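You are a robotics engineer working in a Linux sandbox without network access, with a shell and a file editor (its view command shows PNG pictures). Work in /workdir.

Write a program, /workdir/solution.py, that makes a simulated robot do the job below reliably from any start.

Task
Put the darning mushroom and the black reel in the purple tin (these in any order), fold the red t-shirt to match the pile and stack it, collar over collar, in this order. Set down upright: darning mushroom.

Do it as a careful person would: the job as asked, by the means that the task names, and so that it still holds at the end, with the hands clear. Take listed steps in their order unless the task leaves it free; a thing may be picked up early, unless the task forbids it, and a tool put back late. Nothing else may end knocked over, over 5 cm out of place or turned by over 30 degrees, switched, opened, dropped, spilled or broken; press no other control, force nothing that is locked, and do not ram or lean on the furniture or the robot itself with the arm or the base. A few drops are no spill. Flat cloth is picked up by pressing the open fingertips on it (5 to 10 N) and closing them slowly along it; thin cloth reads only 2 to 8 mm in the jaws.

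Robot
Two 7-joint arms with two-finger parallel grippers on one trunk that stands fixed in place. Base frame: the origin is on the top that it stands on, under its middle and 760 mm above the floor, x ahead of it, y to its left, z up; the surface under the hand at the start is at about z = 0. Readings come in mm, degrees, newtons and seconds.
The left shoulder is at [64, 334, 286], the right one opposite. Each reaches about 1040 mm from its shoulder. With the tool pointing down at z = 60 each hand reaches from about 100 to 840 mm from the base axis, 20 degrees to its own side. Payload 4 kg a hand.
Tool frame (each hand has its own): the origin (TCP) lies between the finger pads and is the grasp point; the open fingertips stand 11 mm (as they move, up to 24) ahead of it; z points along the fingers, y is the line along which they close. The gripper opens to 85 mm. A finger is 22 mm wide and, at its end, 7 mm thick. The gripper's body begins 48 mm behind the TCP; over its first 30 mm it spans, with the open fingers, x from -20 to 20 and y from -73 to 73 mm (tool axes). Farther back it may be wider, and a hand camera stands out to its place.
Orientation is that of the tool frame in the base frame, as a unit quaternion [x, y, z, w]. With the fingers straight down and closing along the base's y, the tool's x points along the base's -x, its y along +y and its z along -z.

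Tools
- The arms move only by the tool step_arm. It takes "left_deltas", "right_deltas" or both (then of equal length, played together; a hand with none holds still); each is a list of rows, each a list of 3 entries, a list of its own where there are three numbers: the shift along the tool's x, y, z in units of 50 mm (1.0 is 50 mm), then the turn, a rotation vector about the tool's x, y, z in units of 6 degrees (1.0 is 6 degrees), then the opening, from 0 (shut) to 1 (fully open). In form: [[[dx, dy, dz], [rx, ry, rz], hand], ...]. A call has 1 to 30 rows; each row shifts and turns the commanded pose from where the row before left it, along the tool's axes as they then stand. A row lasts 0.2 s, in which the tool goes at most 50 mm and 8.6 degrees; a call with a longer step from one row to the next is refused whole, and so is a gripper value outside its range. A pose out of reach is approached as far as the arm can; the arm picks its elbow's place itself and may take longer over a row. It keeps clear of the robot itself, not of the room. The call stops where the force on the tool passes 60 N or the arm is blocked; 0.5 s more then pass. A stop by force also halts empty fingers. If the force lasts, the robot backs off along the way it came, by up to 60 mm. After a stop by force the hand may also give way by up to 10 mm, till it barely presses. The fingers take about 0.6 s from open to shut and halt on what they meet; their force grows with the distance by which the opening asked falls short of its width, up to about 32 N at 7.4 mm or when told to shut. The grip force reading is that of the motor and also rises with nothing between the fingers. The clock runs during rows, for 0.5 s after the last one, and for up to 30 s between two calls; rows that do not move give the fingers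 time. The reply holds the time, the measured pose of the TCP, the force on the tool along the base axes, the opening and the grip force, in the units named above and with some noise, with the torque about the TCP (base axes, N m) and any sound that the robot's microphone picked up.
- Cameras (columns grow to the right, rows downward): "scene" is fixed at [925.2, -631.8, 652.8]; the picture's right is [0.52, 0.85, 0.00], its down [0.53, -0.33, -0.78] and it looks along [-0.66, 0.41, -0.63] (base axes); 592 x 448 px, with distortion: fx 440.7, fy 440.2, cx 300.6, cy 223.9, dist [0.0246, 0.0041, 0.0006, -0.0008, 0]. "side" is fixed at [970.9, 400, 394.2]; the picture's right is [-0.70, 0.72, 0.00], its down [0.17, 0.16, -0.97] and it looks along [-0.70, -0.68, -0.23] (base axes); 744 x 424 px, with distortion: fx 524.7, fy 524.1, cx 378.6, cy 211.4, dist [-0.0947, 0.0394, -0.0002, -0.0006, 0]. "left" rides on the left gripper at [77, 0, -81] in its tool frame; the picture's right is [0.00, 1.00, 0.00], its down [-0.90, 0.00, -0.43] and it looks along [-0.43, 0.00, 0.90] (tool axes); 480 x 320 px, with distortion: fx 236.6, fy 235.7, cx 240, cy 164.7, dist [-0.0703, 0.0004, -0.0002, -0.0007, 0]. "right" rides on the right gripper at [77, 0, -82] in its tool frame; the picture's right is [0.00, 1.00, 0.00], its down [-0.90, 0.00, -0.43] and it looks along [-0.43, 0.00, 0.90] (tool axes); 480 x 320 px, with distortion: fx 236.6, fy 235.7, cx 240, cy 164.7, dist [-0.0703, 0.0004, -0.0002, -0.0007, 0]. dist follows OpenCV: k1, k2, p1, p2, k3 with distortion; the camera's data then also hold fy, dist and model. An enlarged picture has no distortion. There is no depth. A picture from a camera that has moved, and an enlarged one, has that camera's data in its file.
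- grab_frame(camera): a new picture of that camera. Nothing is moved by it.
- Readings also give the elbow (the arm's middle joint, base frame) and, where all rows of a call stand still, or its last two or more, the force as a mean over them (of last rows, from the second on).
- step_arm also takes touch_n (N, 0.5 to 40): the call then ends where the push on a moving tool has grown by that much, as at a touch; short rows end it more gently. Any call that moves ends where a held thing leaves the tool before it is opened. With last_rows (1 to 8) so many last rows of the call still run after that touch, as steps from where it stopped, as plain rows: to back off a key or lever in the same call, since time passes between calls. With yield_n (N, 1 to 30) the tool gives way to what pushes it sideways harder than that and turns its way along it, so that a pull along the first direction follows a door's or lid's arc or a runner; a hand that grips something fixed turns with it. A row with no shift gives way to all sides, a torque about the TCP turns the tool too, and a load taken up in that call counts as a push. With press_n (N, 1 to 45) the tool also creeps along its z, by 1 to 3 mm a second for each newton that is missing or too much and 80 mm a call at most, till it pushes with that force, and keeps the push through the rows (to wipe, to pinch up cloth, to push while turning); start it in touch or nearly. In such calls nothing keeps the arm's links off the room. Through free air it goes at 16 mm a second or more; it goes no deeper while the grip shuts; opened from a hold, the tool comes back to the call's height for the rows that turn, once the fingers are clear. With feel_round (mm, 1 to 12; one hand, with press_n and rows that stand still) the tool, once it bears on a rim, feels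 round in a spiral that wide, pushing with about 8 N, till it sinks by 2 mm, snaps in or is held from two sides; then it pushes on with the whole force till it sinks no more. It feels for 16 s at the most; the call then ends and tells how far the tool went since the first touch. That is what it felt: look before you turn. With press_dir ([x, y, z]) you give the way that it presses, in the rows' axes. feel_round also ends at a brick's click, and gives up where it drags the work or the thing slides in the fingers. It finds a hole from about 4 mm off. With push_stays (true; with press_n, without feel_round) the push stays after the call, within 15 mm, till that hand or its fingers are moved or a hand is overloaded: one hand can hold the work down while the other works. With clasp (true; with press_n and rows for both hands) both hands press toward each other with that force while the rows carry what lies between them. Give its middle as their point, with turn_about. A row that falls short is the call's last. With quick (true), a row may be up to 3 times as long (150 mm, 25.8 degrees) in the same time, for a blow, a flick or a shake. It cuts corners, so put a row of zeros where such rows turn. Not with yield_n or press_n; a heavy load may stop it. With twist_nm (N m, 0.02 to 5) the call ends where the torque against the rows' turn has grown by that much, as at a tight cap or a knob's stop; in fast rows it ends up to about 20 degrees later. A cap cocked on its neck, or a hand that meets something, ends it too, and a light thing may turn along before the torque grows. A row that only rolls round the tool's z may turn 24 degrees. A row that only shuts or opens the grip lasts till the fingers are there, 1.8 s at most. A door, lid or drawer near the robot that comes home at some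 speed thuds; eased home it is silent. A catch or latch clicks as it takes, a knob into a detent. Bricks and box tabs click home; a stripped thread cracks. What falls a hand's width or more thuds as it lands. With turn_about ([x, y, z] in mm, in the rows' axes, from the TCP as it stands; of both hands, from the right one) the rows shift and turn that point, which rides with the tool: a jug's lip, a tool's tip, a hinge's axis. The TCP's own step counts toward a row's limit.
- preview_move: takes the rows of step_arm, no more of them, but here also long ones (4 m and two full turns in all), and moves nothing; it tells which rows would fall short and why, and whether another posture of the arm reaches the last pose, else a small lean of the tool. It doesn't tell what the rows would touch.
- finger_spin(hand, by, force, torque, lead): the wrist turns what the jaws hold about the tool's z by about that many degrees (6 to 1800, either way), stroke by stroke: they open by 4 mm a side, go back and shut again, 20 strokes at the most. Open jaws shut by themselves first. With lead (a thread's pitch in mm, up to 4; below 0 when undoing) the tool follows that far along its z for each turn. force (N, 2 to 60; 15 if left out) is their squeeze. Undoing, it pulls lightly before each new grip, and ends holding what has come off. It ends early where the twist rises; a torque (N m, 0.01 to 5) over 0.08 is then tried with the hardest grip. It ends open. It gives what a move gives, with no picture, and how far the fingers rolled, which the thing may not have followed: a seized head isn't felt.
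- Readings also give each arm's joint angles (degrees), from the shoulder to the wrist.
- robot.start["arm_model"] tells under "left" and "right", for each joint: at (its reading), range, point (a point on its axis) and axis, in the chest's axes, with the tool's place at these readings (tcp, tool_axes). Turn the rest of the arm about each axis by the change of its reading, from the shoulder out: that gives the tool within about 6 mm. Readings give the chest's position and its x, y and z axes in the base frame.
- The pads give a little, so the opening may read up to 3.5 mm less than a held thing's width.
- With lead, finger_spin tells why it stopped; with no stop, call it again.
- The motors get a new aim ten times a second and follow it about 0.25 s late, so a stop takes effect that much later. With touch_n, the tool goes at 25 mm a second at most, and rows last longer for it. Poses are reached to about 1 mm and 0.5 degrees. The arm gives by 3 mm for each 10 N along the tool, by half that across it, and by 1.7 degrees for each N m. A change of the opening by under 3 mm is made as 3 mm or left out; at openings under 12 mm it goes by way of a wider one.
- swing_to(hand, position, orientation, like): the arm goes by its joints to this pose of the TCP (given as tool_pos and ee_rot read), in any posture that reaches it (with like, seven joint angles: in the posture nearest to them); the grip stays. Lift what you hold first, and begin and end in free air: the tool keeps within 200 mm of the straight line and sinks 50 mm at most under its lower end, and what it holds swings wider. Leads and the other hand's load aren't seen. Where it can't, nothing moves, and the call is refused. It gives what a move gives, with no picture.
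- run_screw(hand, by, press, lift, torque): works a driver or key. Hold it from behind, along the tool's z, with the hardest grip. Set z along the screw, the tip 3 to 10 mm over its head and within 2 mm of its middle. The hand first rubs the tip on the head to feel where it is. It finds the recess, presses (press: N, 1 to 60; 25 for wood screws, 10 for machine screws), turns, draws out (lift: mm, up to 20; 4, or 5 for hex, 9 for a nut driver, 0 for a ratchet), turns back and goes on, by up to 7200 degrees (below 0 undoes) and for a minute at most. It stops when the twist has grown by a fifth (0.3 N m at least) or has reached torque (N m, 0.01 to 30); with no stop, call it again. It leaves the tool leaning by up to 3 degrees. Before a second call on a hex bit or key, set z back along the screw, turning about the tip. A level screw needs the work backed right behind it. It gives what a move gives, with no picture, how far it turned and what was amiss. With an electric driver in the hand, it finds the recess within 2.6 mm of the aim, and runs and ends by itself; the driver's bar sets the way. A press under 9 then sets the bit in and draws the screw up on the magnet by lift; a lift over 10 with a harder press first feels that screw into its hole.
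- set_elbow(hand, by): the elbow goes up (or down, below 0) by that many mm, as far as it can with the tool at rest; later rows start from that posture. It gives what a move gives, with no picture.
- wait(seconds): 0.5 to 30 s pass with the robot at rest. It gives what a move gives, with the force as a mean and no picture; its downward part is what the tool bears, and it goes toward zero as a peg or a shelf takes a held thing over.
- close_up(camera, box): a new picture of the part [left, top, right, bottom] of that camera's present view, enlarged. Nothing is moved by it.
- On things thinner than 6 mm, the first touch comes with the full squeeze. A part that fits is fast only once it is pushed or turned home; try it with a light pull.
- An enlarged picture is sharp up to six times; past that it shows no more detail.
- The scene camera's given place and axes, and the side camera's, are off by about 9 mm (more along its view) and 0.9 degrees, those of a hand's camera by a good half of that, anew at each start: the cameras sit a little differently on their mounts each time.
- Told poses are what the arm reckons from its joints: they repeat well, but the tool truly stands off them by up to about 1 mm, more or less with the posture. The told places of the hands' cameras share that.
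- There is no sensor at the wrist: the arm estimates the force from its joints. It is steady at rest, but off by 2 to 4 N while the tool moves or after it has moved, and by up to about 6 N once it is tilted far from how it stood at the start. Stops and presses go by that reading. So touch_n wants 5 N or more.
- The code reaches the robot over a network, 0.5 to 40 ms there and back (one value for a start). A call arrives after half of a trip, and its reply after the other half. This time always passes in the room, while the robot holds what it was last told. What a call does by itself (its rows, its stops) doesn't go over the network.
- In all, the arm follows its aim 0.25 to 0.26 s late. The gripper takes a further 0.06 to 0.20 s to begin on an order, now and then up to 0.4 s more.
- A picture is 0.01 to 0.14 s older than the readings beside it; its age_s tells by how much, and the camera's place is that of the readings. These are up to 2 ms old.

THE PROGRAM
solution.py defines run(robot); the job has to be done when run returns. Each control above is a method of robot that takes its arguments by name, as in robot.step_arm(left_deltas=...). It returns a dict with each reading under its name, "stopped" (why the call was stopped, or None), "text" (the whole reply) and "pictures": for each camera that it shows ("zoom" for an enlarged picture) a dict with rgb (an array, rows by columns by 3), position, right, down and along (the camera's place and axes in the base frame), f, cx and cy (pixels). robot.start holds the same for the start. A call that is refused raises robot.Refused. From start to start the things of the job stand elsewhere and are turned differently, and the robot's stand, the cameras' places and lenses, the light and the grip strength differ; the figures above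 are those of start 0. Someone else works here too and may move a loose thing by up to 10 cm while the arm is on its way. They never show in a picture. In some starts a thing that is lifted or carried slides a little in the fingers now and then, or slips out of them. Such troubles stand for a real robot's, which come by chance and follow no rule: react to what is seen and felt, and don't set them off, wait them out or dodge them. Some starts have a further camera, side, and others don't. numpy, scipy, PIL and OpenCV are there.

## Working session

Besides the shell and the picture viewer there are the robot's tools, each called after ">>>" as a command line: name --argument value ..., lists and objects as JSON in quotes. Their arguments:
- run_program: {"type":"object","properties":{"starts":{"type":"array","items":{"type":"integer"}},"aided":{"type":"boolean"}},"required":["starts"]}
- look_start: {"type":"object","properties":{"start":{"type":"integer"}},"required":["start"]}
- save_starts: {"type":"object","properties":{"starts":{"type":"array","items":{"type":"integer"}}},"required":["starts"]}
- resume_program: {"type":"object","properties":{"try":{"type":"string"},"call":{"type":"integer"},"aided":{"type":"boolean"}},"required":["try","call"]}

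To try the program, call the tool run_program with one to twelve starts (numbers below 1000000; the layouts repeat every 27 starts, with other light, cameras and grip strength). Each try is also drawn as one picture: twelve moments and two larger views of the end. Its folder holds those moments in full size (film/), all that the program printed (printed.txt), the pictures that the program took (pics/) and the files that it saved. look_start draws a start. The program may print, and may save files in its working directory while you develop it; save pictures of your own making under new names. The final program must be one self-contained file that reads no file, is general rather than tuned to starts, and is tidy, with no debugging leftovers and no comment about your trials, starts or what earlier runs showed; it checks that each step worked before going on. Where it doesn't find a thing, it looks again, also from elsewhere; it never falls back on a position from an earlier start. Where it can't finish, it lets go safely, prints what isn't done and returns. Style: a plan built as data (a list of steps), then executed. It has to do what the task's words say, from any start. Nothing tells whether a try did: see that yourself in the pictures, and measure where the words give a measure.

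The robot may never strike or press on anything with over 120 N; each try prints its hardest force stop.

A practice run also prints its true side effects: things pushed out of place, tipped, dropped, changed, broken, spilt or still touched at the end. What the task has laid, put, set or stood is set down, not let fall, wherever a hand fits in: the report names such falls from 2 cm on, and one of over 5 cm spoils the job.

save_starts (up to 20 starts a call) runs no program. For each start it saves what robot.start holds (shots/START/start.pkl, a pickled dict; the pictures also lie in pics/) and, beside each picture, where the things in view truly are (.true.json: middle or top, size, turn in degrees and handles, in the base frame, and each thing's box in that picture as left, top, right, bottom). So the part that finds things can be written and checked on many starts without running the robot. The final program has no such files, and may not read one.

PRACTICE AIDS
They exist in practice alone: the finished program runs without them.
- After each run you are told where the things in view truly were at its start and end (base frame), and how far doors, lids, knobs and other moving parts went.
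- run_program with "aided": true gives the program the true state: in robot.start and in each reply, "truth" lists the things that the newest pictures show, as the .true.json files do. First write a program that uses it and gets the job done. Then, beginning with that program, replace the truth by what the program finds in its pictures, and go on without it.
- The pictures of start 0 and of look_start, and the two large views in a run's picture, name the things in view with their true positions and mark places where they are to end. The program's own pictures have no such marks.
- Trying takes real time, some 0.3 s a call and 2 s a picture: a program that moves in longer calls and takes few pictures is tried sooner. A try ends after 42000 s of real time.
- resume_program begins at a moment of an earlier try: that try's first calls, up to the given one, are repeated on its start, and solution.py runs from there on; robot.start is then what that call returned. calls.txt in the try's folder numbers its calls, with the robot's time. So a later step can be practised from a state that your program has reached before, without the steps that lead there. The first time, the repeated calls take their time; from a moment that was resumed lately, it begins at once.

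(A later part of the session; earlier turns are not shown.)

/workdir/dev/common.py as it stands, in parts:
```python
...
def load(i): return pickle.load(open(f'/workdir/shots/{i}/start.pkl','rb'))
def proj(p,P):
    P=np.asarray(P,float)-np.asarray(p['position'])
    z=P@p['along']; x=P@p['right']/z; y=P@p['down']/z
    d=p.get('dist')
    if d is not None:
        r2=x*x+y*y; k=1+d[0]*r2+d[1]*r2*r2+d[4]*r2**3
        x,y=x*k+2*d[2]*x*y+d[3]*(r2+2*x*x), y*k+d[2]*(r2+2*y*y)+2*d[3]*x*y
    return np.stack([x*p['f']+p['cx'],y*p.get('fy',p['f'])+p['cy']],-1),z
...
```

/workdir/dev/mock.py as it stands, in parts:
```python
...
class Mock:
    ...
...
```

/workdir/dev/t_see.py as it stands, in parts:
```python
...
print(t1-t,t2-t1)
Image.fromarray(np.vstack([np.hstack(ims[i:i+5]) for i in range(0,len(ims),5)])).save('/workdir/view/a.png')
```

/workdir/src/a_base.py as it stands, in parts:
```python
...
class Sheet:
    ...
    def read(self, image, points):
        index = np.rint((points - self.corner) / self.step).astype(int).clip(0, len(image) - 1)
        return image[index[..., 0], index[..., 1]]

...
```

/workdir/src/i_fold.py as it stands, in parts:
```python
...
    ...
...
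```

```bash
            if move is None:
                raise Trouble("the shirt lies out of reach")
            self.last = None
            self.shirt.handle(move, cloth)
            self.last = move
        raise Trouble("the shirt does not come to lie flat")


E
cat > src/i_fold.py <<'E'
# ---------------------------------------------------------------- folding and stacking

class Shirt:
    """Spreads, folds and stacks the red t-shirt."""

    def __init__(self, eyes, desk):
        self.eyes, self.desk, self.hands = eyes, desk, ClothHands(eyes)
        self.spreader = Spreader(self)
        self.expected = ring(desk.shirt_place, 140)
        self.frame = self.hand = self.view = None

    def look(self, z=5.0):
        self.hand, self.view, sheet, mask = self.eyes.inspect(is_red, z, 0.2 * SHIRT_AREA, self.expected)
        cloth = Cloth(sheet, mask)
        self.expected = cloth.outline[::len(cloth.outline) // 14]
        return cloth

    def face(self, frame):
        """1 if the shirt lies face down, -1 if face up."""
        collar = corners_of(Frame(frame.at(370), frame.axis), 150, 190)
        return -1 if shows_front(self.eyes.close_up(self.hand, self.view, at_level(collar, 5)), frame) else 1

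    def handle(self, move, cloth):
        self.hands.perform(move, cloth)
        self.expected = self.expected if move.outcome is None else move.outcome

    def spread(self):
        self.frame = self.spreader.spread()

    def flap_holds(self, cloth, side):
        """Holds on what lies beyond the side crease: the hem's corner and the sleeve, or else the farthest bulge."""
        along, across = (self.frame.local(cloth.outline) * [1, side]).T
        beyond = across - self.desk.pile_size[1] / 2

        def hold(u):
            edge = across[np.abs(along - u) < 7].max()
            return Hold(self.frame.at(u, side * (edge - INSET + 2)), -side * left_of(self.frame.axis))

        if beyond.max() < 20:
            return []
        corner = (across - along).argmax()
        if beyond[corner] > 25 and beyond[along > 240].max() > 25:
            return [hold(along[corner] + 15), hold(along[np.where(along > 240, across, 0).argmax()])]
        return [hold(along[beyond > beyond.max() - 4].mean())]

    def flap_move(self, holds):
        landings = {}
        for hand, hold in holds.items():
            along, across = self.frame.local(hold.spot)
            landings[hand] = self.frame.at(along, np.sign(across) * self.desk.pile_size[1] - across)
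        inward = next(iter(holds.values())).inward
        return Move(holds, folding_course(holds, landings, 14), 32 * inward, None)

    def fold_side(self, side):
        for _ in range(3):
            cloth = self.look()
            holds = self.flap_holds(cloth, side)
            if not holds:
                return
            together = self.hands.choose([self.flap_move(dict(zip(HANDS, order))) for order in
                                          itertools.permutations(holds, 2)], FEASIBLE)
            for move in [together] if together else [
                    self.hands.choose([self.flap_move({hand: hold}) for hand in HANDS], 6 * FEASIBLE) for hold in holds]:
                if move is None:
                    raise Trouble("a side of the shirt lies out of reach")
                self.handle(move, cloth)

    def end_holds(self, cloth, layers):
        """Holds on the lower edge of the folded strip, and where along the shirt that edge and the top are."""
        along, across = self.frame.local(cloth.points).T
        middle = np.mean(np.percentile(across, [1, 99]))
        edges = {hand: (along[np.abs(across - v) < 10].min(), v)
                 for hand, v in zip(HANDS, (middle + FOLD_HOLD, middle - FOLD_HOLD))}
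        holds = {hand: Hold(self.frame.at(u + INSET, v), self.frame.axis, layers) for hand, (u, v) in edges.items()}
        return holds, np.mean([u for u, _ in edges.values()]), along.max()

    def fold_hem(self):
        cloth = self.look(8)
        holds, _, top = self.end_holds(cloth, 4)
        crease = top - self.desk.pile_size[0]
        landings = {}
        for hand, hold in holds.items():
            along, across = self.frame.local(hold.spot)
            landings[hand] = self.frame.at(2 * crease - along - 14, across)
        move = self.hands.choose([Move(holds, folding_course(holds, landings, 26), 28 * self.frame.axis, None)], 6 * FEASIBLE)
        if move is None:
            raise Trouble("the hem lies out of reach")
        self.handle(move, cloth)

    def stack(self):
        self.desk.find_pile(corners_of(self.desk.pile, *self.desk.pile_size))
        cloth, pile = self.look(12), self.desk.pile
        holds, bottom, top = self.end_holds(cloth, 8)
        frame = Frame(pile.at((top - bottom) / 2 - INSET), -pile.axis)
        course = laying_course(holds, 2 * FOLD_HOLD, frame, -1, top - bottom - INSET, PILE_TOP + 10)
        move = self.hands.choose([Move(holds, course, 28 * pile.axis, corners_of(pile, *self.desk.pile_size))], 6 * FEASIBLE)
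        if move is None:
            raise Trouble("the folded shirt cannot be carried to the pile")
        self.handle(move, cloth)
        self.look(PILE_TOP + 15)


# ---------------------------------------------------------------- the job

class Job:
    """The robot's parts, and the steps of the plan."""

    def __init__(self, robot):
        self.arms = Arms(robot, Planner(robot.start))
        self.eyes = Eyes(robot, self.arms)
        self.desk = self.tin = self.shirt = None

    def survey(self):
        self.desk = Desk(self.eyes)
        self.arms.planner.heights = self.desk.heights
        self.tin, self.shirt = Tin(self.eyes), Shirt(self.eyes, self.desk)

    def let_go(self):
        """Lowers whatever the hands may hold, opens them and raises them."""
        arms = self.arms
        for hand in HANDS:
            with suppress(Trouble):
                if arms.pose[hand][GAP] == 0 and 0.9 < arms.gap(hand) and arms.pose[hand][2] > 70:
                    arms.carry([{hand: moved(arms.pose[hand], up=70 - arms.pose[hand][2])}])
            with suppress(Trouble):
                arms.shift([hand], gap=max(45, arms.pose[hand][GAP]), rows=4)
                arms.shift([hand], up=max(0, 110 - arms.pose[hand][2]))


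@dataclass
class Step:
    """A part of the job; after trouble the plan goes on from the step that `back_to` names, or from this one."""
    name: str
    action: object
    tries: int = 4
    back_to: str = None


PLAN = [
    Step("survey the desk", lambda job: job.survey()),
    Step("put the darning mushroom in the tin", lambda job: job.tin.stow(MUSHROOM)),
    Step("put the black reel in the tin", lambda job: job.tin.stow(REEL)),
    Step("spread the shirt face down", lambda job: job.shirt.spread(), 6),
    Step("fold in its left side", lambda job: job.shirt.fold_side(1)),
    Step("fold in its right side", lambda job: job.shirt.fold_side(-1)),
    Step("fold up its hem", lambda job: job.shirt.fold_hem(), 2),
    Step("stack it on the pile", lambda job: job.shirt.stack(), 2),
]


def run(robot):
    job, index, failures, undone = Job(robot), 0, {}, []
    names = [step.name for step in PLAN]
    while index < len(PLAN):
        step = PLAN[index]
        try:
            step.action(job)
            index += 1
        except (Trouble, robot.Refused) as trouble:
            print(f"{step.name}: {trouble}")
            job.let_go()
            failures[index] = failures.get(index, 0) + 1
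            if failures[index] < step.tries:
                index = names.index(step.back_to or step.name)
            elif "tin" in step.name:
                undone.append(step.name)
                index += 1
            else:
                undone += names[index:]
                break
    print("not done: " + "; ".join(undone) if undone else "all steps are done")
E
python3 - <<'E'
p='/workdir/src/g_cloth.py'; s=open(p).read()
s=s.replace('''        self.eyes, self.arms, self.planner = eyes, eyes.arms, eyes.planner

    def yaws''','''        self.eyes, self.arms, self.planner = eyes, eyes.arms, eyes.planner
        self.thicknesses = []

    def yaws''')
s=s.replace('''        self.check_holds(move.holds)

    def stretch''','''        self.check_holds(move.holds)
        self.thicknesses = [arms.gap(hand) for hand in move.holds]

    def stretch''')
open(p,'w').write(s)
E
cat > dev/mock.py <<'E'
"""Local stand-in: IK arms, a crude cloth without self-collision, and flat-shaded pictures."""
import sys,os,json,glob,time,pickle,numpy as np,cv2
sys.path.insert(0,'/workdir/dev')
from common import load,proj
from kin import Arm
from scipy.spatial.transform import Rotation as Rot
from scipy.spatial import Delaunay
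HALF=np.array([(0,155),(260,155),(243,191),(305,245),(365,162),(408,57),(394,28),(388,0)],float); POLY=np.r_[HALF,HALF[-2::-1]*[1,-1]]
def R2(a): a=np.radians(a); return np.array([[np.cos(a),-np.sin(a)],[np.sin(a),np.cos(a)]])
class Cloth:
    def __init__(s,centre,rng,state):
        P=[]
        for a,b in zip(POLY,np.roll(POLY,-1,0)):
            n=max(1,round(np.linalg.norm(b-a)/22)); P+=[a+(b-a)*k/n for k in range(n)]
        c=POLY.astype('f4')
        P+=[(u,v+(i%2)*11) for i,u in enumerate(np.arange(0,410,19.)) for v in np.arange(-250,250,22.) if cv2.pointPolygonTest(c,(u,v+(i%2)*11),True)>12]
        s.uv=P=np.array(P); T=Delaunay(P).simplices; s.T=T=T[[cv2.pointPolygonTest(c,tuple(P[t].mean(0)),True)>0.5 for t in T]]
        E=np.unique(np.sort(np.r_[T[:,:2],T[:,1:],T[:,::2]],1),axis=0); s.groups=[]; E=list(map(tuple,E))
        while E:
            used=set(); g=[]; rest=[]
            for e in E:
                if e[0] in used or e[1] in used: rest.append(e)
                else: g.append(e); used|=set(e)
            g=np.array(g); s.groups.append((g[:,0],g[:,1],np.linalg.norm(P[g[:,0]]-P[g[:,1]],axis=1))); E=rest
        s.idx=[np.linalg.norm(P-k,axis=1).argmin() for k in((0,155),(0,-155),(305,-245),(305,245),(388,0))]
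        X=P-[200,0]
        if state=='heap':
            for k in range(4):
                X=X-X.mean(0); n=R2(rng.uniform(0,360))[0]; d=X@n-rng.uniform(15,50); X=X-2*np.maximum(d,0)[:,None]*n
            X=X-X.mean(0)
        else: X=(X*[1,state[1]])@R2(state[0]).T
        s.X=np.c_[X+centre,np.zeros(len(X))]; s.pins={}
    def step(s,tips,ground):
        if not s.pins: return
        X=s.X; w=np.ones(len(X))
        for h,(i,o) in s.pins.items(): X[i]=tips[h]+o; w[i]=0
        for it in range(3):
            old=X.copy(); g=ground(X); X[:,2]=np.where(w>0,np.maximum(X[:,2]-5,np.minimum(g,X[:,2]+3)),X[:,2])
            for k in range(4):
                for h,(i,o) in s.pins.items():
                    d=X-X[i[0]]; L=np.linalg.norm(d,axis=1)+1e-9; m=np.linalg.norm(s.uv-s.uv[i[0]],axis=1)*1.03+8
                    X-=d*(np.maximum(L-m,0)/L*w)[:,None]
                ww=w*np.where(X[:,2]<=g+.5,.25,1)
                for a,b,L0 in s.groups:
                    d=X[b]-X[a]; L=np.linalg.norm(d,axis=1)+1e-9; e=L-L0; e=np.where((e<0)&(ww[a]+ww[b]<.6),e*.05,np.where(e<0,e*.8,e))
                    c=d*(e/L/(ww[a]+ww[b]+1e-9))[:,None]; X[a]+=c*ww[a,None]; X[b]-=c*ww[b,None]
                X[:,2]=np.where(w>0,np.maximum(X[:,2],np.minimum(g,old[:,2]+3)),X[:,2])
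            st=(X[:,2]<=g+.5)&(w>0); m=np.linalg.norm(X[st,:2]-old[st,:2],axis=1)+1e-9
            X[st,:2]=old[st,:2]+(X[st,:2]-old[st,:2])*(np.maximum(m-.8,0)/m)[:,None]
class Mock:
    class Refused(Exception): pass
    def __init__(s,i,state='heap',seed=0):
        s.start=load(i); s.st={k:v for k,v in s.start.items() if k not in('pictures',)}; s.st['pictures']={}
        s.arm={h:Arm(s.start,h) for h in('left','right')}; s.q={h:s.arm[h].q0.copy() for h in s.arm}; s.t=0; s.calls=0
        s.cmd={h:(np.array(s.st[h+'_tool_pos'],float),Rot.from_quat(s.st[h+'_ee_rot'])) for h in s.arm}; s.gap={h:85. for h in s.arm}
        T={}
        for j in (i,0 if i not in(1,2,5,6,7,10,16,21,22,23) else 1):
          for f in glob.glob(f'/workdir/shots/{j}/pics/*.true.json'):
            for t in json.load(open(f))['things']:
                if 'centre' in t: T.setdefault(t['name'],t)
        s.T=T; s.lay='A' if i in(1,2,5,6,7,10,16,21,22,23) else 'C' if i==11 else 'B'
        s.D={'A':(np.eye(2),np.zeros(2)),'C':(np.eye(2),np.array([0,-200.])),'B':(R2(45),np.array([353,-495.]))}[s.lay]
        s.obj={n:np.array(T[n]['centre'][:2]+[9.]) for n in('darning mushroom','black reel')}; s.held={}
        s.cloth=Cloth(np.array(T['red t-shirt']['centre'][:2]),np.random.default_rng(seed+i),state)
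        s.mount={}
        for h in s.arm:
            p=s.start['pictures'][h]; R=s.cmd[h][1].as_matrix()
            s.mount[h]=(np.array(p['position'])-s.cmd[h][0])@R,np.array([p[k] for k in('right','down','along')])@R
        s.worst=dict(short=0,near=1e9)
    def toD(s,P): return (P[...,:2]-s.D[1])@s.D[0]
    def ground(s,X):
        p=s.T['folded yellow t-shirt']; l=(X[:,:2]-p['centre'][:2])@R2(p['yaw'])
        return np.where((np.abs(l)<[95,115]).all(1),51.,np.where(s.toD(X)[:,0]>556,-700.,0))
    def step_arm(s,left_deltas=None,right_deltas=None,touch_n=None):
        rows={h:r for h,r in(('left',left_deltas),('right',right_deltas)) if r}; n=len(next(iter(rows.values()))); assert n<=30 and all(len(r)==n for r in rows.values())
        txt=''; stopped=None; s.calls+=1
        tipof=lambda h:s.cmd[h][0]+s.cmd[h][1].apply([0,0,24])
        for k in range(n):
            t0={h:tipof(h) for h in s.arm}
            for h,r in rows.items():
                d,w,g=r[k]; assert np.linalg.norm(d)<=1 and np.linalg.norm(w)*6<=8.6 and 0<=g<=1
                p,R=s.cmd[h]; p=p+R.apply(np.array(d)*50); R=R*Rot.from_rotvec(np.array(w)*6,degrees=True); s.cmd[h]=p,R
                s.q[h],e,a=s.arm[h].ik(p,R.as_matrix(),s.q[h],5)
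                if e>4 or a>2: txt+=f'{h} {k} short {e:.0f} {a:.0f} q{np.degrees(s.q[h]).astype(int)}; '; s.worst['short']=max(s.worst['short'],e)
                old,s.gap[h]=s.gap[h],g*85; tip=tipof(h)
                if old>=1>s.gap[h]:
                    for nme,o in s.obj.items():
                        if np.linalg.norm(o[:2]-p[:2])<12 and p[2]<o[2]+64: s.held[h]=nme,R.inv().apply(o-p)
                    X=s.cloth.X; dd=np.linalg.norm(X[:,:2]-tip[:2],axis=1); i=np.argsort(dd); i=i[dd[i]<max(13,min(dd.min()+.1,17))]
                    if h not in s.held and len(i) and tip[2]<s.ground(tip[None])[0]+22:
                        i=i[:1] if np.ptp(s.cloth.uv[i],axis=0).max()<30 else i; s.cloth.pins[h]=i,(X[i]-tip)*[1,1,0]*.5
                if s.gap[h]>10:
                    if h in s.held and s.gap[h]>30: s.held.pop(h)
                    if s.cloth.pins.pop(h,None) and not s.cloth.pins: s.cloth.X[:,2]=np.maximum(s.ground(s.cloth.X),np.minimum(0,s.cloth.X[:,2]))
                if h in s.held:
                    nme,o=s.held[h]; s.obj[nme]=p+R.apply(o)
                    if touch_n and s.obj[nme][2]<13: stopped='touch'
            m=max(1,int(max(np.linalg.norm(tipof(h)-t0[h]) for h in s.arm)/9))
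            for j in range(m): s.cloth.step({h:t0[h]+(tipof(h)-t0[h])*(j+1)/m for h in s.arm},s.ground)
            if touch_n and len(s.cloth.pins)==2:
                a,b=(s.cloth.uv[s.cloth.pins[h][0]] for h in s.arm)
                if np.linalg.norm(tipof('left')-tipof('right'))>np.linalg.norm(a[:,None]-b,axis=-1).min()+8: stopped='touch'
            L=[]
            for h in s.arm:
                x,X,P,A=s.arm[h].fk(s.q[h]); c=[P[1],P[3],P[5],x-60*X[:,2]]; L.append(np.concatenate([np.linspace(a,b,10) for a,b in zip(c,c[1:])]))
            near=np.linalg.norm(L[0][:,None]-L[1],axis=-1).min(); s.worst['near']=min(s.worst['near'],near)
            if near<115: txt+=f'row {k} arms {near:.0f}; '
            s.t+=.2
            if stopped: break
        for h in s.arm:
            x,X,P,_=s.arm[h].fk(s.q[h]); s.st[h+'_tool_pos']=list(x); s.st[h+'_ee_rot']=list(Rot.from_matrix(X).as_quat()); s.st[h+'_joint angles']=list(np.degrees(s.q[h])); s.st[h+'_elbow']=list(P[3])
            s.st[h+'_finger_gap']=max(round(s.gap[h],1),3.5*(h in s.cloth.pins),{'darning mushroom':17,'black reel':23}[s.held[h][0]] if h in s.held else 0)
        s.t+=.5; s.st['time']=round(s.t,1); s.st['text']=txt[:200]; s.st['stopped']=stopped; return dict(s.st)
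    def cam(s,c):
        p=dict(s.start['pictures'][c])
        if c in s.arm:
            R=Rot.from_quat(s.st[c+'_ee_rot']).as_matrix(); p['position']=s.st[c+'_tool_pos']+R@s.mount[c][0]
            p['right'],p['down'],p['along']=s.mount[c][1]@R.T
        return p
    def render(s,p):
        H,W=p['rgb'].shape[:2]; u,v=np.meshgrid(np.arange(W),np.arange(H)); K=np.array([[p['f'],0,p['cx']],[0,p.get('fy',p['f']),p['cy']],[0,0,1]])
        f=cv2.undistortPoints(np.stack([u,v],-1).reshape(-1,1,2).astype('f4'),K,np.array(p.get('dist') or [0]*5,float))[:,0]
        r=np.c_[f,np.ones(len(f))]@np.array([p[k] for k in('right','down','along')]); G=s.toD(p['position']+r*(-p['position'][2]/np.minimum(r[:,2],-.01))[:,None])
        im=np.zeros((H*W,3),'u1'); im[:]=(100,96,88); im[(G[:,0]<290)&(G[:,1]>-430)]=(75,48,10); im[(G[:,0]>556)|(G[:,0]<-350)]=(90,95,100); im=im.reshape(H,W,3)
        def poly(P,col):
            uv,z=proj({**p,'dist':None},P)
            if z.min()>20 and (np.abs(uv-[W/2,H/2]).max(1)<[W*.8]).any():
                if (np.abs(uv-[W/2,H/2]).max()<W): uv=proj(p,P)[0]
                cv2.fillConvexPoly(im,cv2.convexHull((uv*16).astype('i4')),col,shift=4)
        def box(c,size,yaw,z0,z1,col): poly(np.array([np.r_[c[:2]+R2(yaw)@(np.array(size[:2])*[a,b]/2),z] for a in(1,-1) for b in(1,-1) for z in(z0,z1)]),col)
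        def cyl(c,r0,r1,z0,z1,col): poly(np.array([np.r_[c[:2]+R2(a)[0]*r,z] for a in range(0,360,20) for r,z in((r0,z0),(r1,z1))]),col)
        B=lambda x,y:s.D[0]@[x,y]+s.D[1]; a0=45*(s.lay=='B')
        box(B(431,-560),(260,240),a0,0,25,(40,70,130)); box(B(-190,-120),(220,500),a0,0,40,(60,110,100))
        for n,col in(('small work board',(70,70,70)),('white pile board',(150,150,150)),('folded yellow t-shirt',(145,125,52)),('purple tin',(50,26,76))):
            t=s.T[n]; box(np.array(t['centre']),t['size'],t['yaw'],*t['foot_top_z'],col)
        t=s.T['folded yellow t-shirt']; c=np.array(t['centre'][:2])+R2(t['yaw'])@[0,70]; box(c,(90,8),t['yaw'],51,51,(120,104,44))
        for b in((60,330),(60,-330),(0,0)): cyl(np.array(b),46,46,0,135,(120,120,120))
        o=s.obj['darning mushroom']; cyl(o,27,10,o[2]+3,o[2]+15,(125,99,70)); cyl(o,9,9,o[2],o[2]+64,(125,99,70)); o=s.obj['black reel']; cyl(o,12,12,o[2],o[2]+40,(28,28,28))
        X=s.cloth.X+[0,0,4]; uv,z=proj(p,X); ok=(z>30)&(np.abs(proj({**p,'dist':None},X)[0]-[W/2,H/2]).max(1)<W*.9)&(X[:,2]>-5)
        for t in s.cloth.T[ok[s.cloth.T].all(1)]:
            a=np.cross(X[t[1]]-X[t[0]],X[t[2]]-X[t[0]])[2]>0
            cv2.fillConvexPoly(im,(uv[t]*16).astype('i4'),(140,62,54) if a else (115,50,44),shift=4)
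        return {**p,'rgb':im}
    def truth(s):
        C=s.cloth.X[s.cloth.idx].round().tolist()
        return [dict(name='red t-shirt',own_corners=C[:4],neck=C[4],lies_open=0,top_z=0)]+[dict(name=n,centre=list(o.round()),tilt=0) for n,o in s.obj.items()]
    def grab_frame(s,camera): return dict(pictures={camera:s.render(s.cam(camera))},truth=s.truth())
    def close_up(s,camera,box):
        p=s.cam(camera); H,W=p['rgb'].shape[:2]; assert 0<=box[0]<box[2]<=W and 0<=box[1]<box[3]<=H; k=W/(box[2]-box[0])
        p.update(f=p['f']*k,cx=(p['cx']-box[0])*k,cy=(p['cy']-box[1])*k); p.pop('dist'); p.pop('fy')
        return dict(pictures={'zoom':s.render(p)},truth=s.truth())
if __name__=='__main__':
    i=int(sys.argv[1]); d=f'/workdir/mock/m_start{i}'; os.system(f'rm -rf {d}'); os.makedirs(d); os.chdir(d)
    import types; mod=types.ModuleType('sol'); sys.modules['sol']=mod; mod.MOCK=True
    exec(compile(open('/workdir/solution.py').read(),'/workdir/solution.py','exec'),mod.__dict__)
    m=Mock(i,eval(sys.argv[2]) if len(sys.argv)>2 else 'heap'); t=time.time(); mod.run(m); print('sim',round(m.t),'calls',m.calls,'wall',round(time.time()-t),m.worst)
E
cat > dev/hooks.py <<'E'


# ================================================================ development hooks
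import builtins, pickle, time, traceback
MOCK = globals().get("MOCK", False)
DEV = dict(n=0, tag="start", job=None, truth=None, t0=time.time(), time=0)
np.set_printoptions(precision=0, suppress=True, linewidth=250)
def log(*a):
    with open("log.txt", "a") as f: builtins.print(*a, file=f)
def ints(v): return np.rint(np.asarray(v, float)).astype(int).tolist()
def print(*a): log("##", *a); builtins.print(*a)
class Spy:
    def __init__(s, robot): s.r = robot; s.start = robot.start; s.Refused = robot.Refused
    def step_arm(s, **kw):
        t = time.time(); r = s.r.step_arm(**kw); arms = DEV["job"].arms; DEV["time"] = r["time"]
        n = len(kw.get("left_deltas") or kw.get("right_deltas")); parts = []
        for h in HANDS:
            if h + "_deltas" in kw:
                parts.append(f"{h[0]} {ints(arms.pose[h][:6])} e{norm(tcp_of(arms.pose[h]) - r[h + '_tool_pos']):.0f} F{ints(r[h + '_ft_force'])} g{r[h + '_finger_gap']} j{ints(r[h + '_joint angles'])}".replace(", ", " "))
        log(f"  . {DEV['tag']} t={r['time']} n{n} [{time.time() - t:.0f}s]", " | ".join(parts))
        for l in r["text"].split("\n"):
            if l and not l.startswith(("left_", "right_", "time", "chest")) and "joints allow" not in l: log("  !", l[:260])
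        return r
    def keep(s, r, key, name):
        p = dict(r["pictures"][key]); p["truth"] = r.get("truth"); p["time"] = DEV["time"]
        if DEV["job"]: p["pose"] = {h: moved(DEV["job"].arms.now(h), gap=DEV["job"].arms.gap(h)) for h in HANDS}
        DEV["file"] = f"p{DEV['n']:03d}_{DEV['tag']}_{name}.pkl"
        pickle.dump(p, open(DEV["file"], "wb")); DEV["n"] += 1
        for t in r.get("truth") or []:
            if "centre" in t or "own_corners" in t: DEV.setdefault("things", {})[t["name"]] = t
        return r
    def grab_frame(s, camera): return s.keep(s.r.grab_frame(camera=camera), camera, camera)
    def close_up(s, camera, box): return s.keep(s.r.close_up(camera=camera, box=box), "zoom", "z" + camera)
def snap(*cams):
    for c in cams:
        if c in DEV["spy"].start["pictures"] and not MOCK: DEV["spy"].grab_frame(c)
def hook(cls, name, tag=None, before=None, after=None):
    f = getattr(cls, name)
    def g(*a, **k):
        old = DEV["tag"]; DEV["tag"] = tag or old; t = time.process_time()
        try:
            if before: before(*a, **k)
            r = f(*a, **k); DEV["cpu"] = time.process_time() - t
            if after: after(r, *a, **k)
            return r
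        except Trouble as e:
            if tag: log("  trouble in", name, e)
            raise
        finally: DEV["tag"] = old
    setattr(cls, name, g)
def true(name): return DEV.get("things", {}).get(name, {})
def shirt_truth():
    t = true("red t-shirt")
    return np.array(t["own_corners"] + [t["neck"]], float) if t else None
def true_face():
    C = shirt_truth()
    if C is None: return 0
    cross = lambda a, b, c: (b[0] - a[0]) * (c[1] - a[1]) - (b[1] - a[1]) * (c[0] - a[0])
    return int(np.sign(sum(cross(C[0], C[i], C[i + 1]) for i in (1, 2)) + cross(C[2], C[4], C[3]))) * (1 if MOCK else FACE_SIGN)
FACE_SIGN = 1
def note(**kw): pickle.dump(kw, open(DEV["file"][:-4] + ".note", "wb"))
def after_look(c, shirt, *a):
    C = shirt_truth(); note(outline=c.outline)
    log(f"LOOK {DEV['file']} t={DEV['time']} wall={time.time() - DEV['t0']:.0f} spread {c.spread:.2f} truth", None if C is None else ints(C), true("red t-shirt").get("lies_open"), true("red t-shirt").get("top_z"))
hook(Job, "__init__", after=lambda r, job, robot: DEV.update(job=job))
def after_desk(r, d, eyes):
    log("DESK", ints(d.pile.origin), ints(heading(d.pile.axis)), ints(d.pile_size), "true", true("folded yellow t-shirt").get("centre"), true("folded yellow t-shirt").get("yaw"), "places", len(d.places))
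    pickle.dump(dict(corner=d.sheet.corner, clear=d.clearances.astype("f2"), pile=(d.pile.origin, d.pile.axis), size=d.pile_size, places=d.places), open("desk.note", "wb"))
hook(Desk, "__init__", "desk", after=after_desk)
hook(Desk, "find_pile", "pile")
hook(Tin, "look_for", "things")
hook(Tin, "approach", "approach")
hook(Tin, "stow", "stow")
hook(Tin, "track", after=lambda r, tin, v: log("TIN", DEV["file"], ints(tin.frame.origin), ints(heading(tin.frame.axis)), "true", true("purple tin").get("centre"), true("purple tin").get("yaw")))
hook(Thing, "find", after=lambda r, t, *a: log("FIND", DEV["file"], t.name, ints(r[0]), round(float(r[1]), 2), "true", true(t.name).get("centre"), true(t.name).get("tilt")))
hook(Shirt, "look", "look", after=after_look)
hook(Cloth, "fit_pattern", after=lambda r, c: log("FIT", ints(r[0].origin), ints(heading(r[0].axis)), round(r[1], 2), list(c.corners(r[0])), "flat", c.lies_flat(r[0]), "foldcost", round(float(DEV["job"].shirt.spreader.placer.folding_cost(r[0])), 1)))
def after_face(r, shirt, frame):
    note(frame=(frame.origin, frame.axis), face=true_face()); log("FACE", DEV["file"], r, "true", true_face())
hook(Shirt, "face", "face", after=after_face)
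hook(ClothHands, "choose", after=lambda m, *a: log("CHOSE", m and f"cost {m.cost:.1f} span {m.span:.0f} " + " ".join(f"{h} {ints(o.spot)} in {ints(heading(o.inward))} -> {ints(m.path[-1][h][:3])}" for h, o in m.holds.items()) + f" stroke {ints(heading(m.stroke))}", f"cpu {DEV['cpu']:.1f}"))
hook(ClothHands, "correction", after=lambda r, s, hand, hold, cloth: (note(spot=hold.spot + r, inward=hold.inward, outline=cloth.outline + r), log("CORR", DEV["file"], ints(r))))
hook(ClothHands, "pinch", "pinch", after=lambda r, s, move, c: snap(*move.holds))
hook(ClothHands, "stretch", "stretch", after=lambda r, s, span: log("STRETCH", ints(span), "->", ints(r)))
hook(ClothHands, "perform", "carry")
hook(ClothHands, "let_go", "letgo", before=lambda s, hands, stroke: snap("scene", *hands), after=lambda r, s, hands, stroke: snap(*hands))
hook(Job, "let_go", "recover", before=lambda job: snap("scene", "side"))
for _n in ("drags", "untanglings", "relayings"): hook(Spreader, _n, before=lambda *a, _n=_n: log("TRY", _n))
for _n in ("fold_side", "fold_hem", "stack"): hook(Shirt, _n, before=lambda s, *a, _n=_n: log("STEP", _n, *a))
_run = run
def run(robot):
    DEV["spy"] = Spy(robot)
    if "setup" in globals(): setup(robot)
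    try: _run(DEV["spy"])
    except Exception: log(traceback.format_exc()); builtins.print(traceback.format_exc()[-600:])
    DEV["tag"] = "end"; snap("scene", "side"); log("END t", DEV["time"], "wall", round(time.time() - DEV["t0"]))
E
cat > dev/x1.py <<'E'
def shows_front(view, frame): return true_face() == -1
E
cat > build.sh <<'E'
#!/bin/sh
# usage: build.sh [extra dev files]; with no argument builds the plain program
cd /workdir; cat src/*.py "$@" > solution.py
E
chmod +x build.sh; ./build.sh dev/hooks.py dev/x1.py; mkdir -p mock; export OMP_NUM_THREADS=1 OPENBLAS_NUM_THREADS=1; timeout 500 python3 dev/mock.py 1; grep -v "^  \." mock/m_start1/log.txt | cut -c1-220 | head -60
```

```text
ck.py", line 147, in grab_frame
    def grab_frame(s,camera): return dict(pictures={camera:s.render(s.cam(camera))},truth=s.truth())
                                                           ~~~~~~~~^^^^^^^^^^^^^^^
  File "/workdir/dev/mock.py", line 122, in render
    f=cv2.undistortPoints(np.stack([u,v],-1).reshape(-1,1,2).astype('f4'),K,np.array(p.get('dist') or [0]*5,float))[:,0]
                                                                                     ^^^^^^^^^^^^^^^^^^^^^^
ValueError: The truth value of an array with more than one element is ambiguous. Use a.any() or a.all()

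sim 0 calls 0 wall 0 {'short': 0, 'near': 1000000000.0}
Traceback (most recent call last):
  File "/workdir/solution.py", line 1634, in run
    try: _run(DEV["spy"])
         ~~~~^^^^^^^^^^^^
  File "/workdir/solution.py", line 1526, in run
    step.action(job)
    ~~~~~~~~~~~^^^^^
  File "/workdir/solution.py", line 1509, in <lambda>
    Step("survey the desk", lambda job: job.survey()),
                                        ~~~~~~~~~~^^
  File "/workdir/solution.py", line 1483, in survey
    self.desk = Desk(self.eyes)
                ~~~~^^^^^^^^^^^
  File "/workdir/solution.py", line 1583, in g
    r = f(*a, **k); DEV["cpu"] = time.process_time() - t
  File "/workdir/solution.py", line 769, in __init__
    self.shirt_place = eyes.search(is_red, 20, 0.2 * SHIRT_AREA)
                       ~~~~~~~~~~~^^^^^^^^^^^^^^^^^^^^^^^^^^^^^^
  File "/workdir/solution.py", line 624, in search
    for view in itertools.chain(map(self.view, self.fixed[:1] + list(HANDS)), (
                ~~~~~~~~~~~~~~~^^^^^^^^^^^^^^^^^^^^^^^^^^^^^^^^^^^^^^^^^^^^^^^^
  File "/workdir/solution.py", line 576, in view
    return self.masked(camera, View(self.robot.grab_frame(camera=camera)["pictures"][camera]))
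                                    ~~~~~~~~~~~~~~~~~~~~~^^^^^^^^^^^^^^^
  File "/workdir/solution.py", line 1572, in grab_frame
    def grab_frame(s, camera): return s.keep(s.r.grab_frame(camera=camera), camera, camera)
                                             ~~~~~~~~~~~~~~^^^^^^^^^^^^^^^
  File "/workdir/dev/mock.py", line 147, in grab_frame
    def grab_frame(s,camera): return dict(pictures={camera:s.render(s.cam(camera))},truth=s.truth())
                                                           ~~~~~~~~^^^^^^^^^^^^^^^
  File "/workdir/dev/mock.py", line 122, in render
    f=cv2.undistortPoints(np.stack([u,v],-1).reshape(-1,1,2).astype('f4'),K,np.array(p.get('dist') or [0]*5,float))[:,0]
                                                                                     ^^^^^^^^^^^^^^^^^^^^^^
ValueError: The truth value of an array with more than one element is ambiguous. Use a.any() or a.all()

END t 0 wall 0
```

```bash
cd /workdir; sed -i "s/np.array(p.get('dist') or \[0\]\*5,float)/np.array(p.get('dist',[0]*5),float)/" dev/mock.py; wc -l src/*; export OMP_NUM_THREADS=1 OPENBLAS_NUM_THREADS=1; (timeout 550 python3 dev/mock.py 1 | tail -5 ) & (timeout 550 python3 dev/mock.py 0 | tail -5); wait; for i in 1 0; do grep -v "^  \." mock/m_start$i/log.txt | cut -c1-200 | head -45; done
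```

```text
  105 src/a_base.py
  319 src/b_arms.py
  231 src/c_sight.py
  102 src/d_shirt.py
   64 src/e_desk.py
  172 src/f_tin.py
  184 src/g_cloth.py
  192 src/h_spread.py
  171 src/i_fold.py
 1540 total
    t=s.T[n]; box(np.array(t['centre']),t['size'],t['yaw'],*t['foot_top_z'],col)
      ~~~^^^
KeyError: 'small work board'

sim 0 calls 0 wall 0 {'short': 0, 'near': 1000000000.0}
spread the shirt face down: the cloth is not where it was seen
spread the shirt face down: the cloth is not where it was seen
spread the shirt face down: the cloth is not where it was seen
not done: spread the shirt face down; fold in its left side; fold in its right side; fold up its hem; stack it on the pile
sim 200 calls 100 wall 14 {'short': np.float64(7.042656197508253), 'near': np.float64(125.57100077521316)}
DESK [404, 280] 1 [231, 189] true None None places 722
TIN p007_things_right.pkl [184, 245] -90 true None None
FIND p007_things_right.pkl darning mushroom [159, 372] 0.65 true [np.float64(157.0), np.float64(375.0), np.float64(9.0)] 0
FIND p007_things_right.pkl black reel [223, 409] 0.96 true [np.float64(223.0), np.float64(410.0), np.float64(9.0)] 0
FIND p008_approach_right.pkl darning mushroom [157, 375] 0.93 true [np.float64(157.0), np.float64(375.0), np.float64(9.0)] 0
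TIN p009_stow_right.pkl [186, 243] -90 true None None
FIND p010_stow_right.pkl darning mushroom [188, 210] 0.63 true [np.float64(186.0), np.float64(211.0), np.float64(12.0)] 0
FIND p011_things_left.pkl darning mushroom [256, 433] 0.03 true [np.float64(186.0), np.float64(211.0), np.float64(12.0)] 0
FIND p011_things_left.pkl black reel [224, 409] 0.98 true [np.float64(223.0), np.float64(410.0), np.float64(9.0)] 0
FIND p012_approach_right.pkl black reel [223, 410] 0.96 true [np.float64(223.0), np.float64(410.0), np.float64(9.0)] 0
TIN p013_stow_right.pkl [186, 246] -90 true None None
FIND p014_stow_right.pkl black reel [186, 278] 0.85 true [np.float64(185.0), np.float64(278.0), np.float64(10.0)] 0
LOOK p015_look_right.pkl t=47.8 wall=3 spread 0.18 truth [[361, -143, 0], [278, -114, 0], [209, -95, 0], [251, -184, 0], [444, -130, 0]] 0 0
TRY untanglings
CHOSE None cpu 0.0
TRY drags
CHOSE cost 2.2 span 0 right [272, -51] in -57 -> [348, 90, 10] stroke 110 cpu 0.1
CORR p016_pinch_right.pkl [-1, 1]
LOOK p017_look_right.pkl t=67.9 wall=5 spread 0.15 truth [[429, -47, 0], [438, -230, 0], [439, -284, 0], [398, -109, 0], [455, -150, 0]] 0 0
TRY untanglings
CHOSE cost -0.8 span 460 left [357, 72] in -70 -> [476, 76, 10] right [438, -276] in 82 -> [556, -377, 13] stroke 10 cpu 0.2
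CORR p018_pinch_left.pkl [0, 1]
  trouble in pinch the cloth is not where it was seen
  trouble in perform the cloth is not where it was seen
## spread the shirt face down: the cloth is not where it was seen
LOOK p020_look_left.pkl t=78.1 wall=5 spread 0.15 truth [[429, -47, 0], [438, -230, 0], [439, -284, 0], [398, -109, 0], [455, -150, 0]] 0 0
TRY untanglings
CHOSE None cpu 0.0
TRY drags
CHOSE cost 0.9 span 0 right [357, 70] in -66 -> [348, 90, 10] stroke 110 cpu 0.1
CORR p021_pinch_right.pkl [-1, 2]
LOOK p022_look_right.pkl t=98.2 wall=7 spread 0.14 truth [[380, -54, 0], [444, -207, 0], [503, -289, 0], [434, -124, 0], [430, -190, 0]] 0 0
TRY untanglings
CHOSE cost -1.2 span 460 left [355, 69] in -63 -> [476, 76, 10] right [483, -271] in 143 -> [556, -377, 10] stroke 10 cpu 0.0
CORR p023_pinch_left.pkl [-1, 1]
CORR p024_pinch_right.pkl [1, -1]
STRETCH 460 -> 368
LOOK p028_look_right.pkl t=122.1 wall=9 spread 0.45 truth [[357, -5, 0], [272, -156, 0], [529, -343, 0], [265, 1, 0], [352, -206, 0]] 0 0
TRY untanglings
CHOSE cost 1.1 span 290 left [290, -152] in 40 -> [541, -121, 10] right [528, -321] in 150 -> [396, -372, 10] stroke -30 cpu 0.4
CORR p029_pinch_left.pkl [-1, 0]
CORR p030_pinch_right.pkl [1, -1]
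STRETCH 290 -> 297
  ! right 19 short 7 1 q[ 12 -35 -31  87 -26 115 -72]; 
LOOK p031_look_left.pkl t=144.5 wall=11 spread 0.38 truth [[264, 23, 0], [517, -86, 0], [382, -359, 0], [283, 8, 0], [423, -154, 0]] 0 0
Traceback (most recent call last):
  File "/workdir/solution.py", line 1634, in run
    try: _run(DEV["spy"])
         ~~~~^^^^^^^^^^^^
  File "/workdir/solution.py", line 1526, in run
    step.action(job)
    ~~~~~~~~~~~^^^^^
  File "/workdir/solution.py", line 1509, in <lambda>
    Step("survey the desk", lambda job: job.survey()),
                                        ~~~~~~~~~~^^
  File "/workdir/solution.py", line 1483, in survey
    self.desk = Desk(self.eyes)
                ~~~~^^^^^^^^^^^
  File "/workdir/solution.py", line 1583, in g
    r = f(*a, **k); DEV["cpu"] = time.process_time() - t
  File "/workdir/solution.py", line 769, in __init__
    self.shirt_place = eyes.search(is_red, 20, 0.2 * SHIRT_AREA)
                       ~~~~~~~~~~~^^^^^^^^^^^^^^^^^^^^^^^^^^^^^^
  File "/workdir/solution.py", line 624, in search
    for view in itertools.chain(map(self.view, self.fixed[:1] + list(HANDS)), (
                ~~~~~~~~~~~~~~~^^^^^^^^^^^^^^^^^^^^^^^^^^^^^^^^^^^^^^^^^^^^^^^^
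  File "/workdir/solution.py", line 576, in view
    return self.masked(camera, View(self.robot.grab_frame(camera=camera)["pictures"][camera]))
                                    ~~~~~~~~~~~~~~~~~~~~~^^^^^^^^^^^^^^^
  File "/workdir/solution.py", line 1572, in grab_frame
    def grab_frame(s, camera): return s.keep(s.r.grab_frame(camera=camera), camera, camera)
                                             ~~~~~~~~~~~~~~^^^^^^^^^^^^^^^
  File "/workdir/dev/mock.py", line 147, in grab_frame
    def grab_frame(s,camera): return dict(pictures={camera:s.render(s.cam(camera))},truth=s.truth())
                                                           ~~~~~~~~^^^^^^^^^^^^^^^
  File "/workdir/dev/mock.py", line 135, in render
    t=s.T[n]; box(np.array(t['centre']),t['size'],t['yaw'],*t['foot_top_z'],col)
      ~~~^^^
KeyError: 'small work board'

END t 0 wall 0
```

```bash
cd /workdir; python3 - <<'E'
p='dev/mock.py'; s=open(p).read()
s=s.replace("for j in (i,0 if i not in(1,2,5,6,7,10,16,21,22,23) else 1):","for j in ([i,1] if i in(1,2,5,6,7,10,16,21,22,23) else [i] if i==11 else [i,0,4,8,9,13,14,3]):")
open(p,'w').write(s)
E
cat > dev/see.py <<'E'
"""see.py MMPERPX COLS glob...: top-down pictures in the desk frame, with notes and truth."""
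import sys,pickle,glob,os,numpy as np,cv2
from PIL import Image
from common import proj
HALF=np.array([(0,155),(260,155),(243,191),(305,245),(365,162),(408,57),(394,28),(388,0)],float); POLY=np.r_[HALF,HALF[-2::-1]*[1,-1]]
def one(f,s,box=(-20,620,-460,420)):
    p=pickle.load(open(f,'rb')); d=os.path.dirname(f); i=int(d.split('start')[1])%27
    a,o=(0,[0,0]) if i in(1,2,5,6,7,10,16,21,22,23) else (0,[0,-200]) if i==11 else (np.pi/4,[353,-495])
    R=np.array([[np.cos(a),-np.sin(a)],[np.sin(a),np.cos(a)]]); x0,x1,y0,y1=box
    Y,X=np.meshgrid(np.arange(y0,y1,s),np.arange(x0,x1,s)); G=np.stack([X,Y],-1)@R.T+o
    uv,z=proj(p,np.dstack([G,X*0+float(os.environ.get('Z',5))]).reshape(-1,3)); u0=proj({**p,'dist':None},np.dstack([G,X*0+5]).reshape(-1,3))[0]; uv[(z<10)|(np.abs(u0).max(1)>900)]=-9
    im=cv2.remap(p['rgb'],uv.reshape(X.shape+(2,)).astype('f4'),None,cv2.INTER_LINEAR); im=(255*(im/255.)**.72).astype('u1')
    px=lambda q:np.rint((((np.asarray(q,float)[...,:2]-o)@R)-[x0,y0])/s)[...,::-1].astype(np.int32)
    if os.path.exists(f[:-4]+'.note') and not os.environ.get('BARE'):
        n=pickle.load(open(f[:-4]+'.note','rb'))
        if 'frame' in n: O,A=n['frame']; cv2.polylines(im,[px(O+POLY@np.array([A,[-A[1],A[0]]]))],True,(0,255,255),1)
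        if 'spot' in n: cv2.line(im,px(n['spot']),px(n['spot']-40*n['inward']),(0,255,0),1)
    if 'desk' in f and os.path.exists(d+'/desk.note'):
        for q in pickle.load(open(d+'/desk.note','rb'))['places']: cv2.circle(im,px(q),1,(0,255,0),-1)
    for t in p.get('truth') or []:
        if t['name']=='red t-shirt' and 'own_corners' in t:
            for k,c in enumerate(t['own_corners']+[t['neck']]):
                q=px(c); cv2.circle(im,q,1,(0,255,0),-1); cv2.putText(im,'0123N'[k],(q[0]+3,q[1]),0,.4,(0,255,255),1)
    cv2.putText(im,d.split('start')[1]+' '+os.path.basename(f)[1:-4],(3,12),0,.42,(255,255,0),1); return im
def sheet(ims,cols):
    while len(ims)%cols: ims.append(ims[0]*0)
    Image.fromarray(np.vstack([np.hstack(ims[i:i+cols]) for i in range(0,len(ims),cols)])).save('/workdir/view/a.png')
if __name__=='__main__':
    box=eval(os.environ.get('BOX','(-20,620,-460,420)'))
    sheet([one(f,float(sys.argv[1]),box) for g in sys.argv[3:] for f in sorted(glob.glob(g))],int(sys.argv[2]))
E
export OMP_NUM_THREADS=1 OPENBLAS_NUM_THREADS=1; (timeout 550 python3 dev/mock.py 1 "(100,-1)"| tail -5 ) & (timeout 550 python3 dev/mock.py 0 "(135,1)" | tail -5); wait; for i in 1 0; do grep -v "^  \." mock/m_start$i/log.txt | grep -v -E "^(FIND|TIN|CORR)"| cut -c1-200 | head -40; done; python3 dev/see.py 3 6 'mock/m_start[01]/*_desk_[lr]*.pkl' 'mock/m_start[01]/*look_*.pkl'
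```

```text
spread the shirt face down: a thing of the job is nowhere to be seen
spread the shirt face down: a thing of the job is nowhere to be seen
spread the shirt face down: a thing of the job is nowhere to be seen
not done: spread the shirt face down; fold in its left side; fold in its right side; fold up its hem; stack it on the pile
sim 141 calls 83 wall 12 {'short': np.float64(259.3600731994271), 'near': np.float64(137.1914959645397)}
spread the shirt face down: a hand did not reach its pose
spread the shirt face down: the cloth is not where it was seen
spread the shirt face down: a hand did not reach its pose
not done: spread the shirt face down; fold in its left side; fold in its right side; fold up its hem; stack it on the pile
sim 707 calls 301 wall 60 {'short': np.float64(12.926414475111688), 'near': np.float64(125.57166309015179)}
DESK [404, 280] 1 [231, 189] true None None places 698
LOOK p018_look_right.pkl t=52.1 wall=4 spread 0.99 truth [[520, -291, 0], [215, -345, 0], [73, -60, 0], [556, 25, 0], [300, 64, 0]] 0 0
FIT [369, -318] 100 0.09 [('hem', 1), ('hem', -1), ('cuff', 1), ('cuff', -1)] flat True foldcost 16.1
FACE p019_face_zright.pkl -1 true -1
TRY relayings
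CHOSE cost 2.1 span 309 left [531, 17] in -163 -> [280, 122, 11] right [499, -276] in 149 -> [81, -115, 14] stroke 140 cpu 1.1
STRETCH 309 -> 294
LOOK p025_look_right.pkl t=81.3 wall=8 spread 0.69 truth [[95, -129, 0], [324, -298, 0], [456, -187, 0], [293, 91, 0], [469, -23, 0]] 0 0
FIT [480, -45] -146 0.64 [('hem', 1), ('hem', -1)] flat False foldcost 33.2
TRY untanglings
CHOSE cost 0.7 span 460 left [106, -114] in -11 -> [476, 62, 10] right [463, -221] in 94 -> [556, -391, 12] stroke 10 cpu 0.2
  trouble in pinch the cloth is not where it was seen
  trouble in perform the cloth is not where it was seen
## spread the shirt face down: the cloth is not where it was seen
LOOK p029_look_left.pkl t=94.2 wall=9 spread 0.73 truth [[95, -129, 0], [324, -298, 0], [456, -187, 0], [293, 91, 0], [469, -23, 0]] 0 0
FIT [137, -261] 30 0.63 [('hem', 1), ('cuff', 1)] flat False foldcost 0.8
TRY untanglings
CHOSE None cpu 0.0
TRY drags
CHOSE cost 3.2 span 0 right [462, -220] in 96 -> [444, -381, 14] stroke -70 cpu 0.2
  trouble in pinch the cloth is not where it was seen
  trouble in perform the cloth is not where it was seen
## spread the shirt face down: the cloth is not where it was seen
LOOK p034_look_right.pkl t=111.3 wall=10 spread 0.54 truth [[95, -129, 0], [324, -298, 0], [456, -187, 0], [293, 91, 0], [469, -23, 0]] 0 0
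TRY untanglings
CHOSE None cpu 0.0
TRY drags
CHOSE cost 1.3 span 0 right [131, -138] in -12 -> [348, 99, 12] stroke 110 cpu 0.1
LOOK p036_look_right.pkl t=131.8 wall=12 spread 0.17 truth [[344, 96, 0], [442, -171, 0], [446, -302, 0], [428, -223, 0], [471, -284, 0]] 0 0
TRY untanglings
CHOSE cost -0.9 span 460 left [360, 82] in -65 -> [476, 62, 10] right [453, -300] in 99 -> [556, -391, 11] stroke 10 cpu 0.1
STRETCH 460 -> 401
LOOK p042_look_right.pkl t=154.7 wall=14 spread 0.27 truth [[465, 14, 0], [265, -184, 0], [550, -361, 0], [311, -159, 0], [476, -335, 0]] 0 0
TRY untanglings
CHOSE cost 0.8 span 290 left [289, -170] in -18 -> [134, 92, 14] right [533, -356] in -152 -> [35, -181, 16] stroke 160 cpu 0.5
STRETCH 290 -> 311
LOOK p045_look_left.pkl t=178.5 wall=16 spread 0.38 truth [[415, -11, 0], [142, 88, 0], [41, -192, 0], [155, 103, 0], [145, -159, 0]] 0 0
TRY untanglings
CHOSE cost 1.3 span 290 left [401, -3] in -163 -> [541, -111, 10] right [153, 90] in -31 -> [396, -362, 11] stroke -30 cpu 0.3
STRETCH 290 -> 266
DESK [441, -12] 46 [230, 190] true None None places 1023
LOOK p019_look_left.pkl t=55.9 wall=4 spread 0.94 truth [[715, -613, 0], [934, -394, 0], [782, -115, 0], [436, -461, 0], [550, -229, 0]] 0 0
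FIT [826, -504] 135 0.22 [('hem', 1), ('hem', -1), ('cuff', 1), ('cuff', -1)] flat False foldcost 72.4
FACE p020_face_zleft.pkl 1 true 1
TRY relayings
CHOSE cost 17.0 span 309 left [456, -444] in 36 -> [610, -82, 11] right [715, -588] in 93 -> [847, -281, 14] stroke 50 cpu 0.4
  trouble in pinch the cloth is not where it was seen
  trouble in perform the cloth is not where it was seen
## spread the shirt face down: the cloth is not where it was seen
LOOK p027_look_right.pkl t=73.2 wall=6 spread 0.98 truth [[715, -613, 0], [934, -394, 0], [782, -115, 0], [436, -461, 0], [550, -229, 0]] 0 0
FIT [826, -503] 135 0.13 [('hem', 1), ('cuff', 1), ('cuff', -1)] flat True foldcost 72.3
FACE p028_face_zright.pkl 1 true 1
TRY relayings
CHOSE cost 17.1 span 309 left [456, -445] in 38 -> [610, -82, 11] right [715, -588] in 90 -> [847, -281, 14] stroke 50 cpu 0.0
STRETCH 309 -> 309
LOOK p034_look_right.pkl t=98.4 wall=8 spread 0.83 truth [[834, -300, 0], [685, -538, 0], [517, -408, 0], [594, -97, 0], [427, -283, 0]] 0 0
FIT [791, -426] 158 0.54 [('hem', 1), ('hem', -1), ('cuff', -1)] flat False foldcost 52.8
FACE p035_face_zright.pkl -1 true -1
TRY relayings
CHOSE cost 25.1 span 288 left [825, -295] in -155 -> [440, -321, 14] right [695, -528] in 108 -> [584, -570, 11] stroke -150 cpu 0.3
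  ! left 13 short 257 27 q[ 31  94 -11   3 -20  65  39]; left 14 short 93 10 q[ 29  88 -11   3 -23  55  45]; left 15 short 100 11 q[ 29  91 -10   3 -25  53  46]; 
  trouble in pinch a hand did not reach its pose
  trouble in perform a hand did not reach its pose
## spread the shirt face down: a hand did not reach its pose
  ! left 0 short 224 23 q[ 30  97  -7   3 -26  58  42]; left 1 short 88 9 q[ 29  91  -7   3 -28  52  46]; left 2 short 259 27 q[ 30  99  -4   3 -28  60  41]; left 3 short 257 27 q[ 30  99  -2   3 -30 
  ! left 0 short 186 19 q[ 29  94  -2   3 -31  57  42]; 
  trouble in look a hand did not reach its pose
## spread the shirt face down: a hand did not reach its pose
  trouble in look a thing of the job is nowhere to be seen
## spread the shirt face down: a thing of the job is nowhere to be seen
  trouble in look a thing of the job is nowhere to be seen
## spread the shirt face down: a thing of the job is nowhere to be seen
  trouble in look a thing of the job is nowhere to be seen
## spread the shirt face down: a thing of the job is nowhere to be seen
## not done: spread the shirt face down; fold in its left side; fold in its right side; fold up its hem; stack it on the pile
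END t 140.7 wall 12
```

View /workdir/view/a.png

```text
read_image /workdir/view/a.png failed: ret.returncode=1, ret.stderr=b'convert: the picture is 1764x4280 pixels; each side may be at most 4096\n'
```

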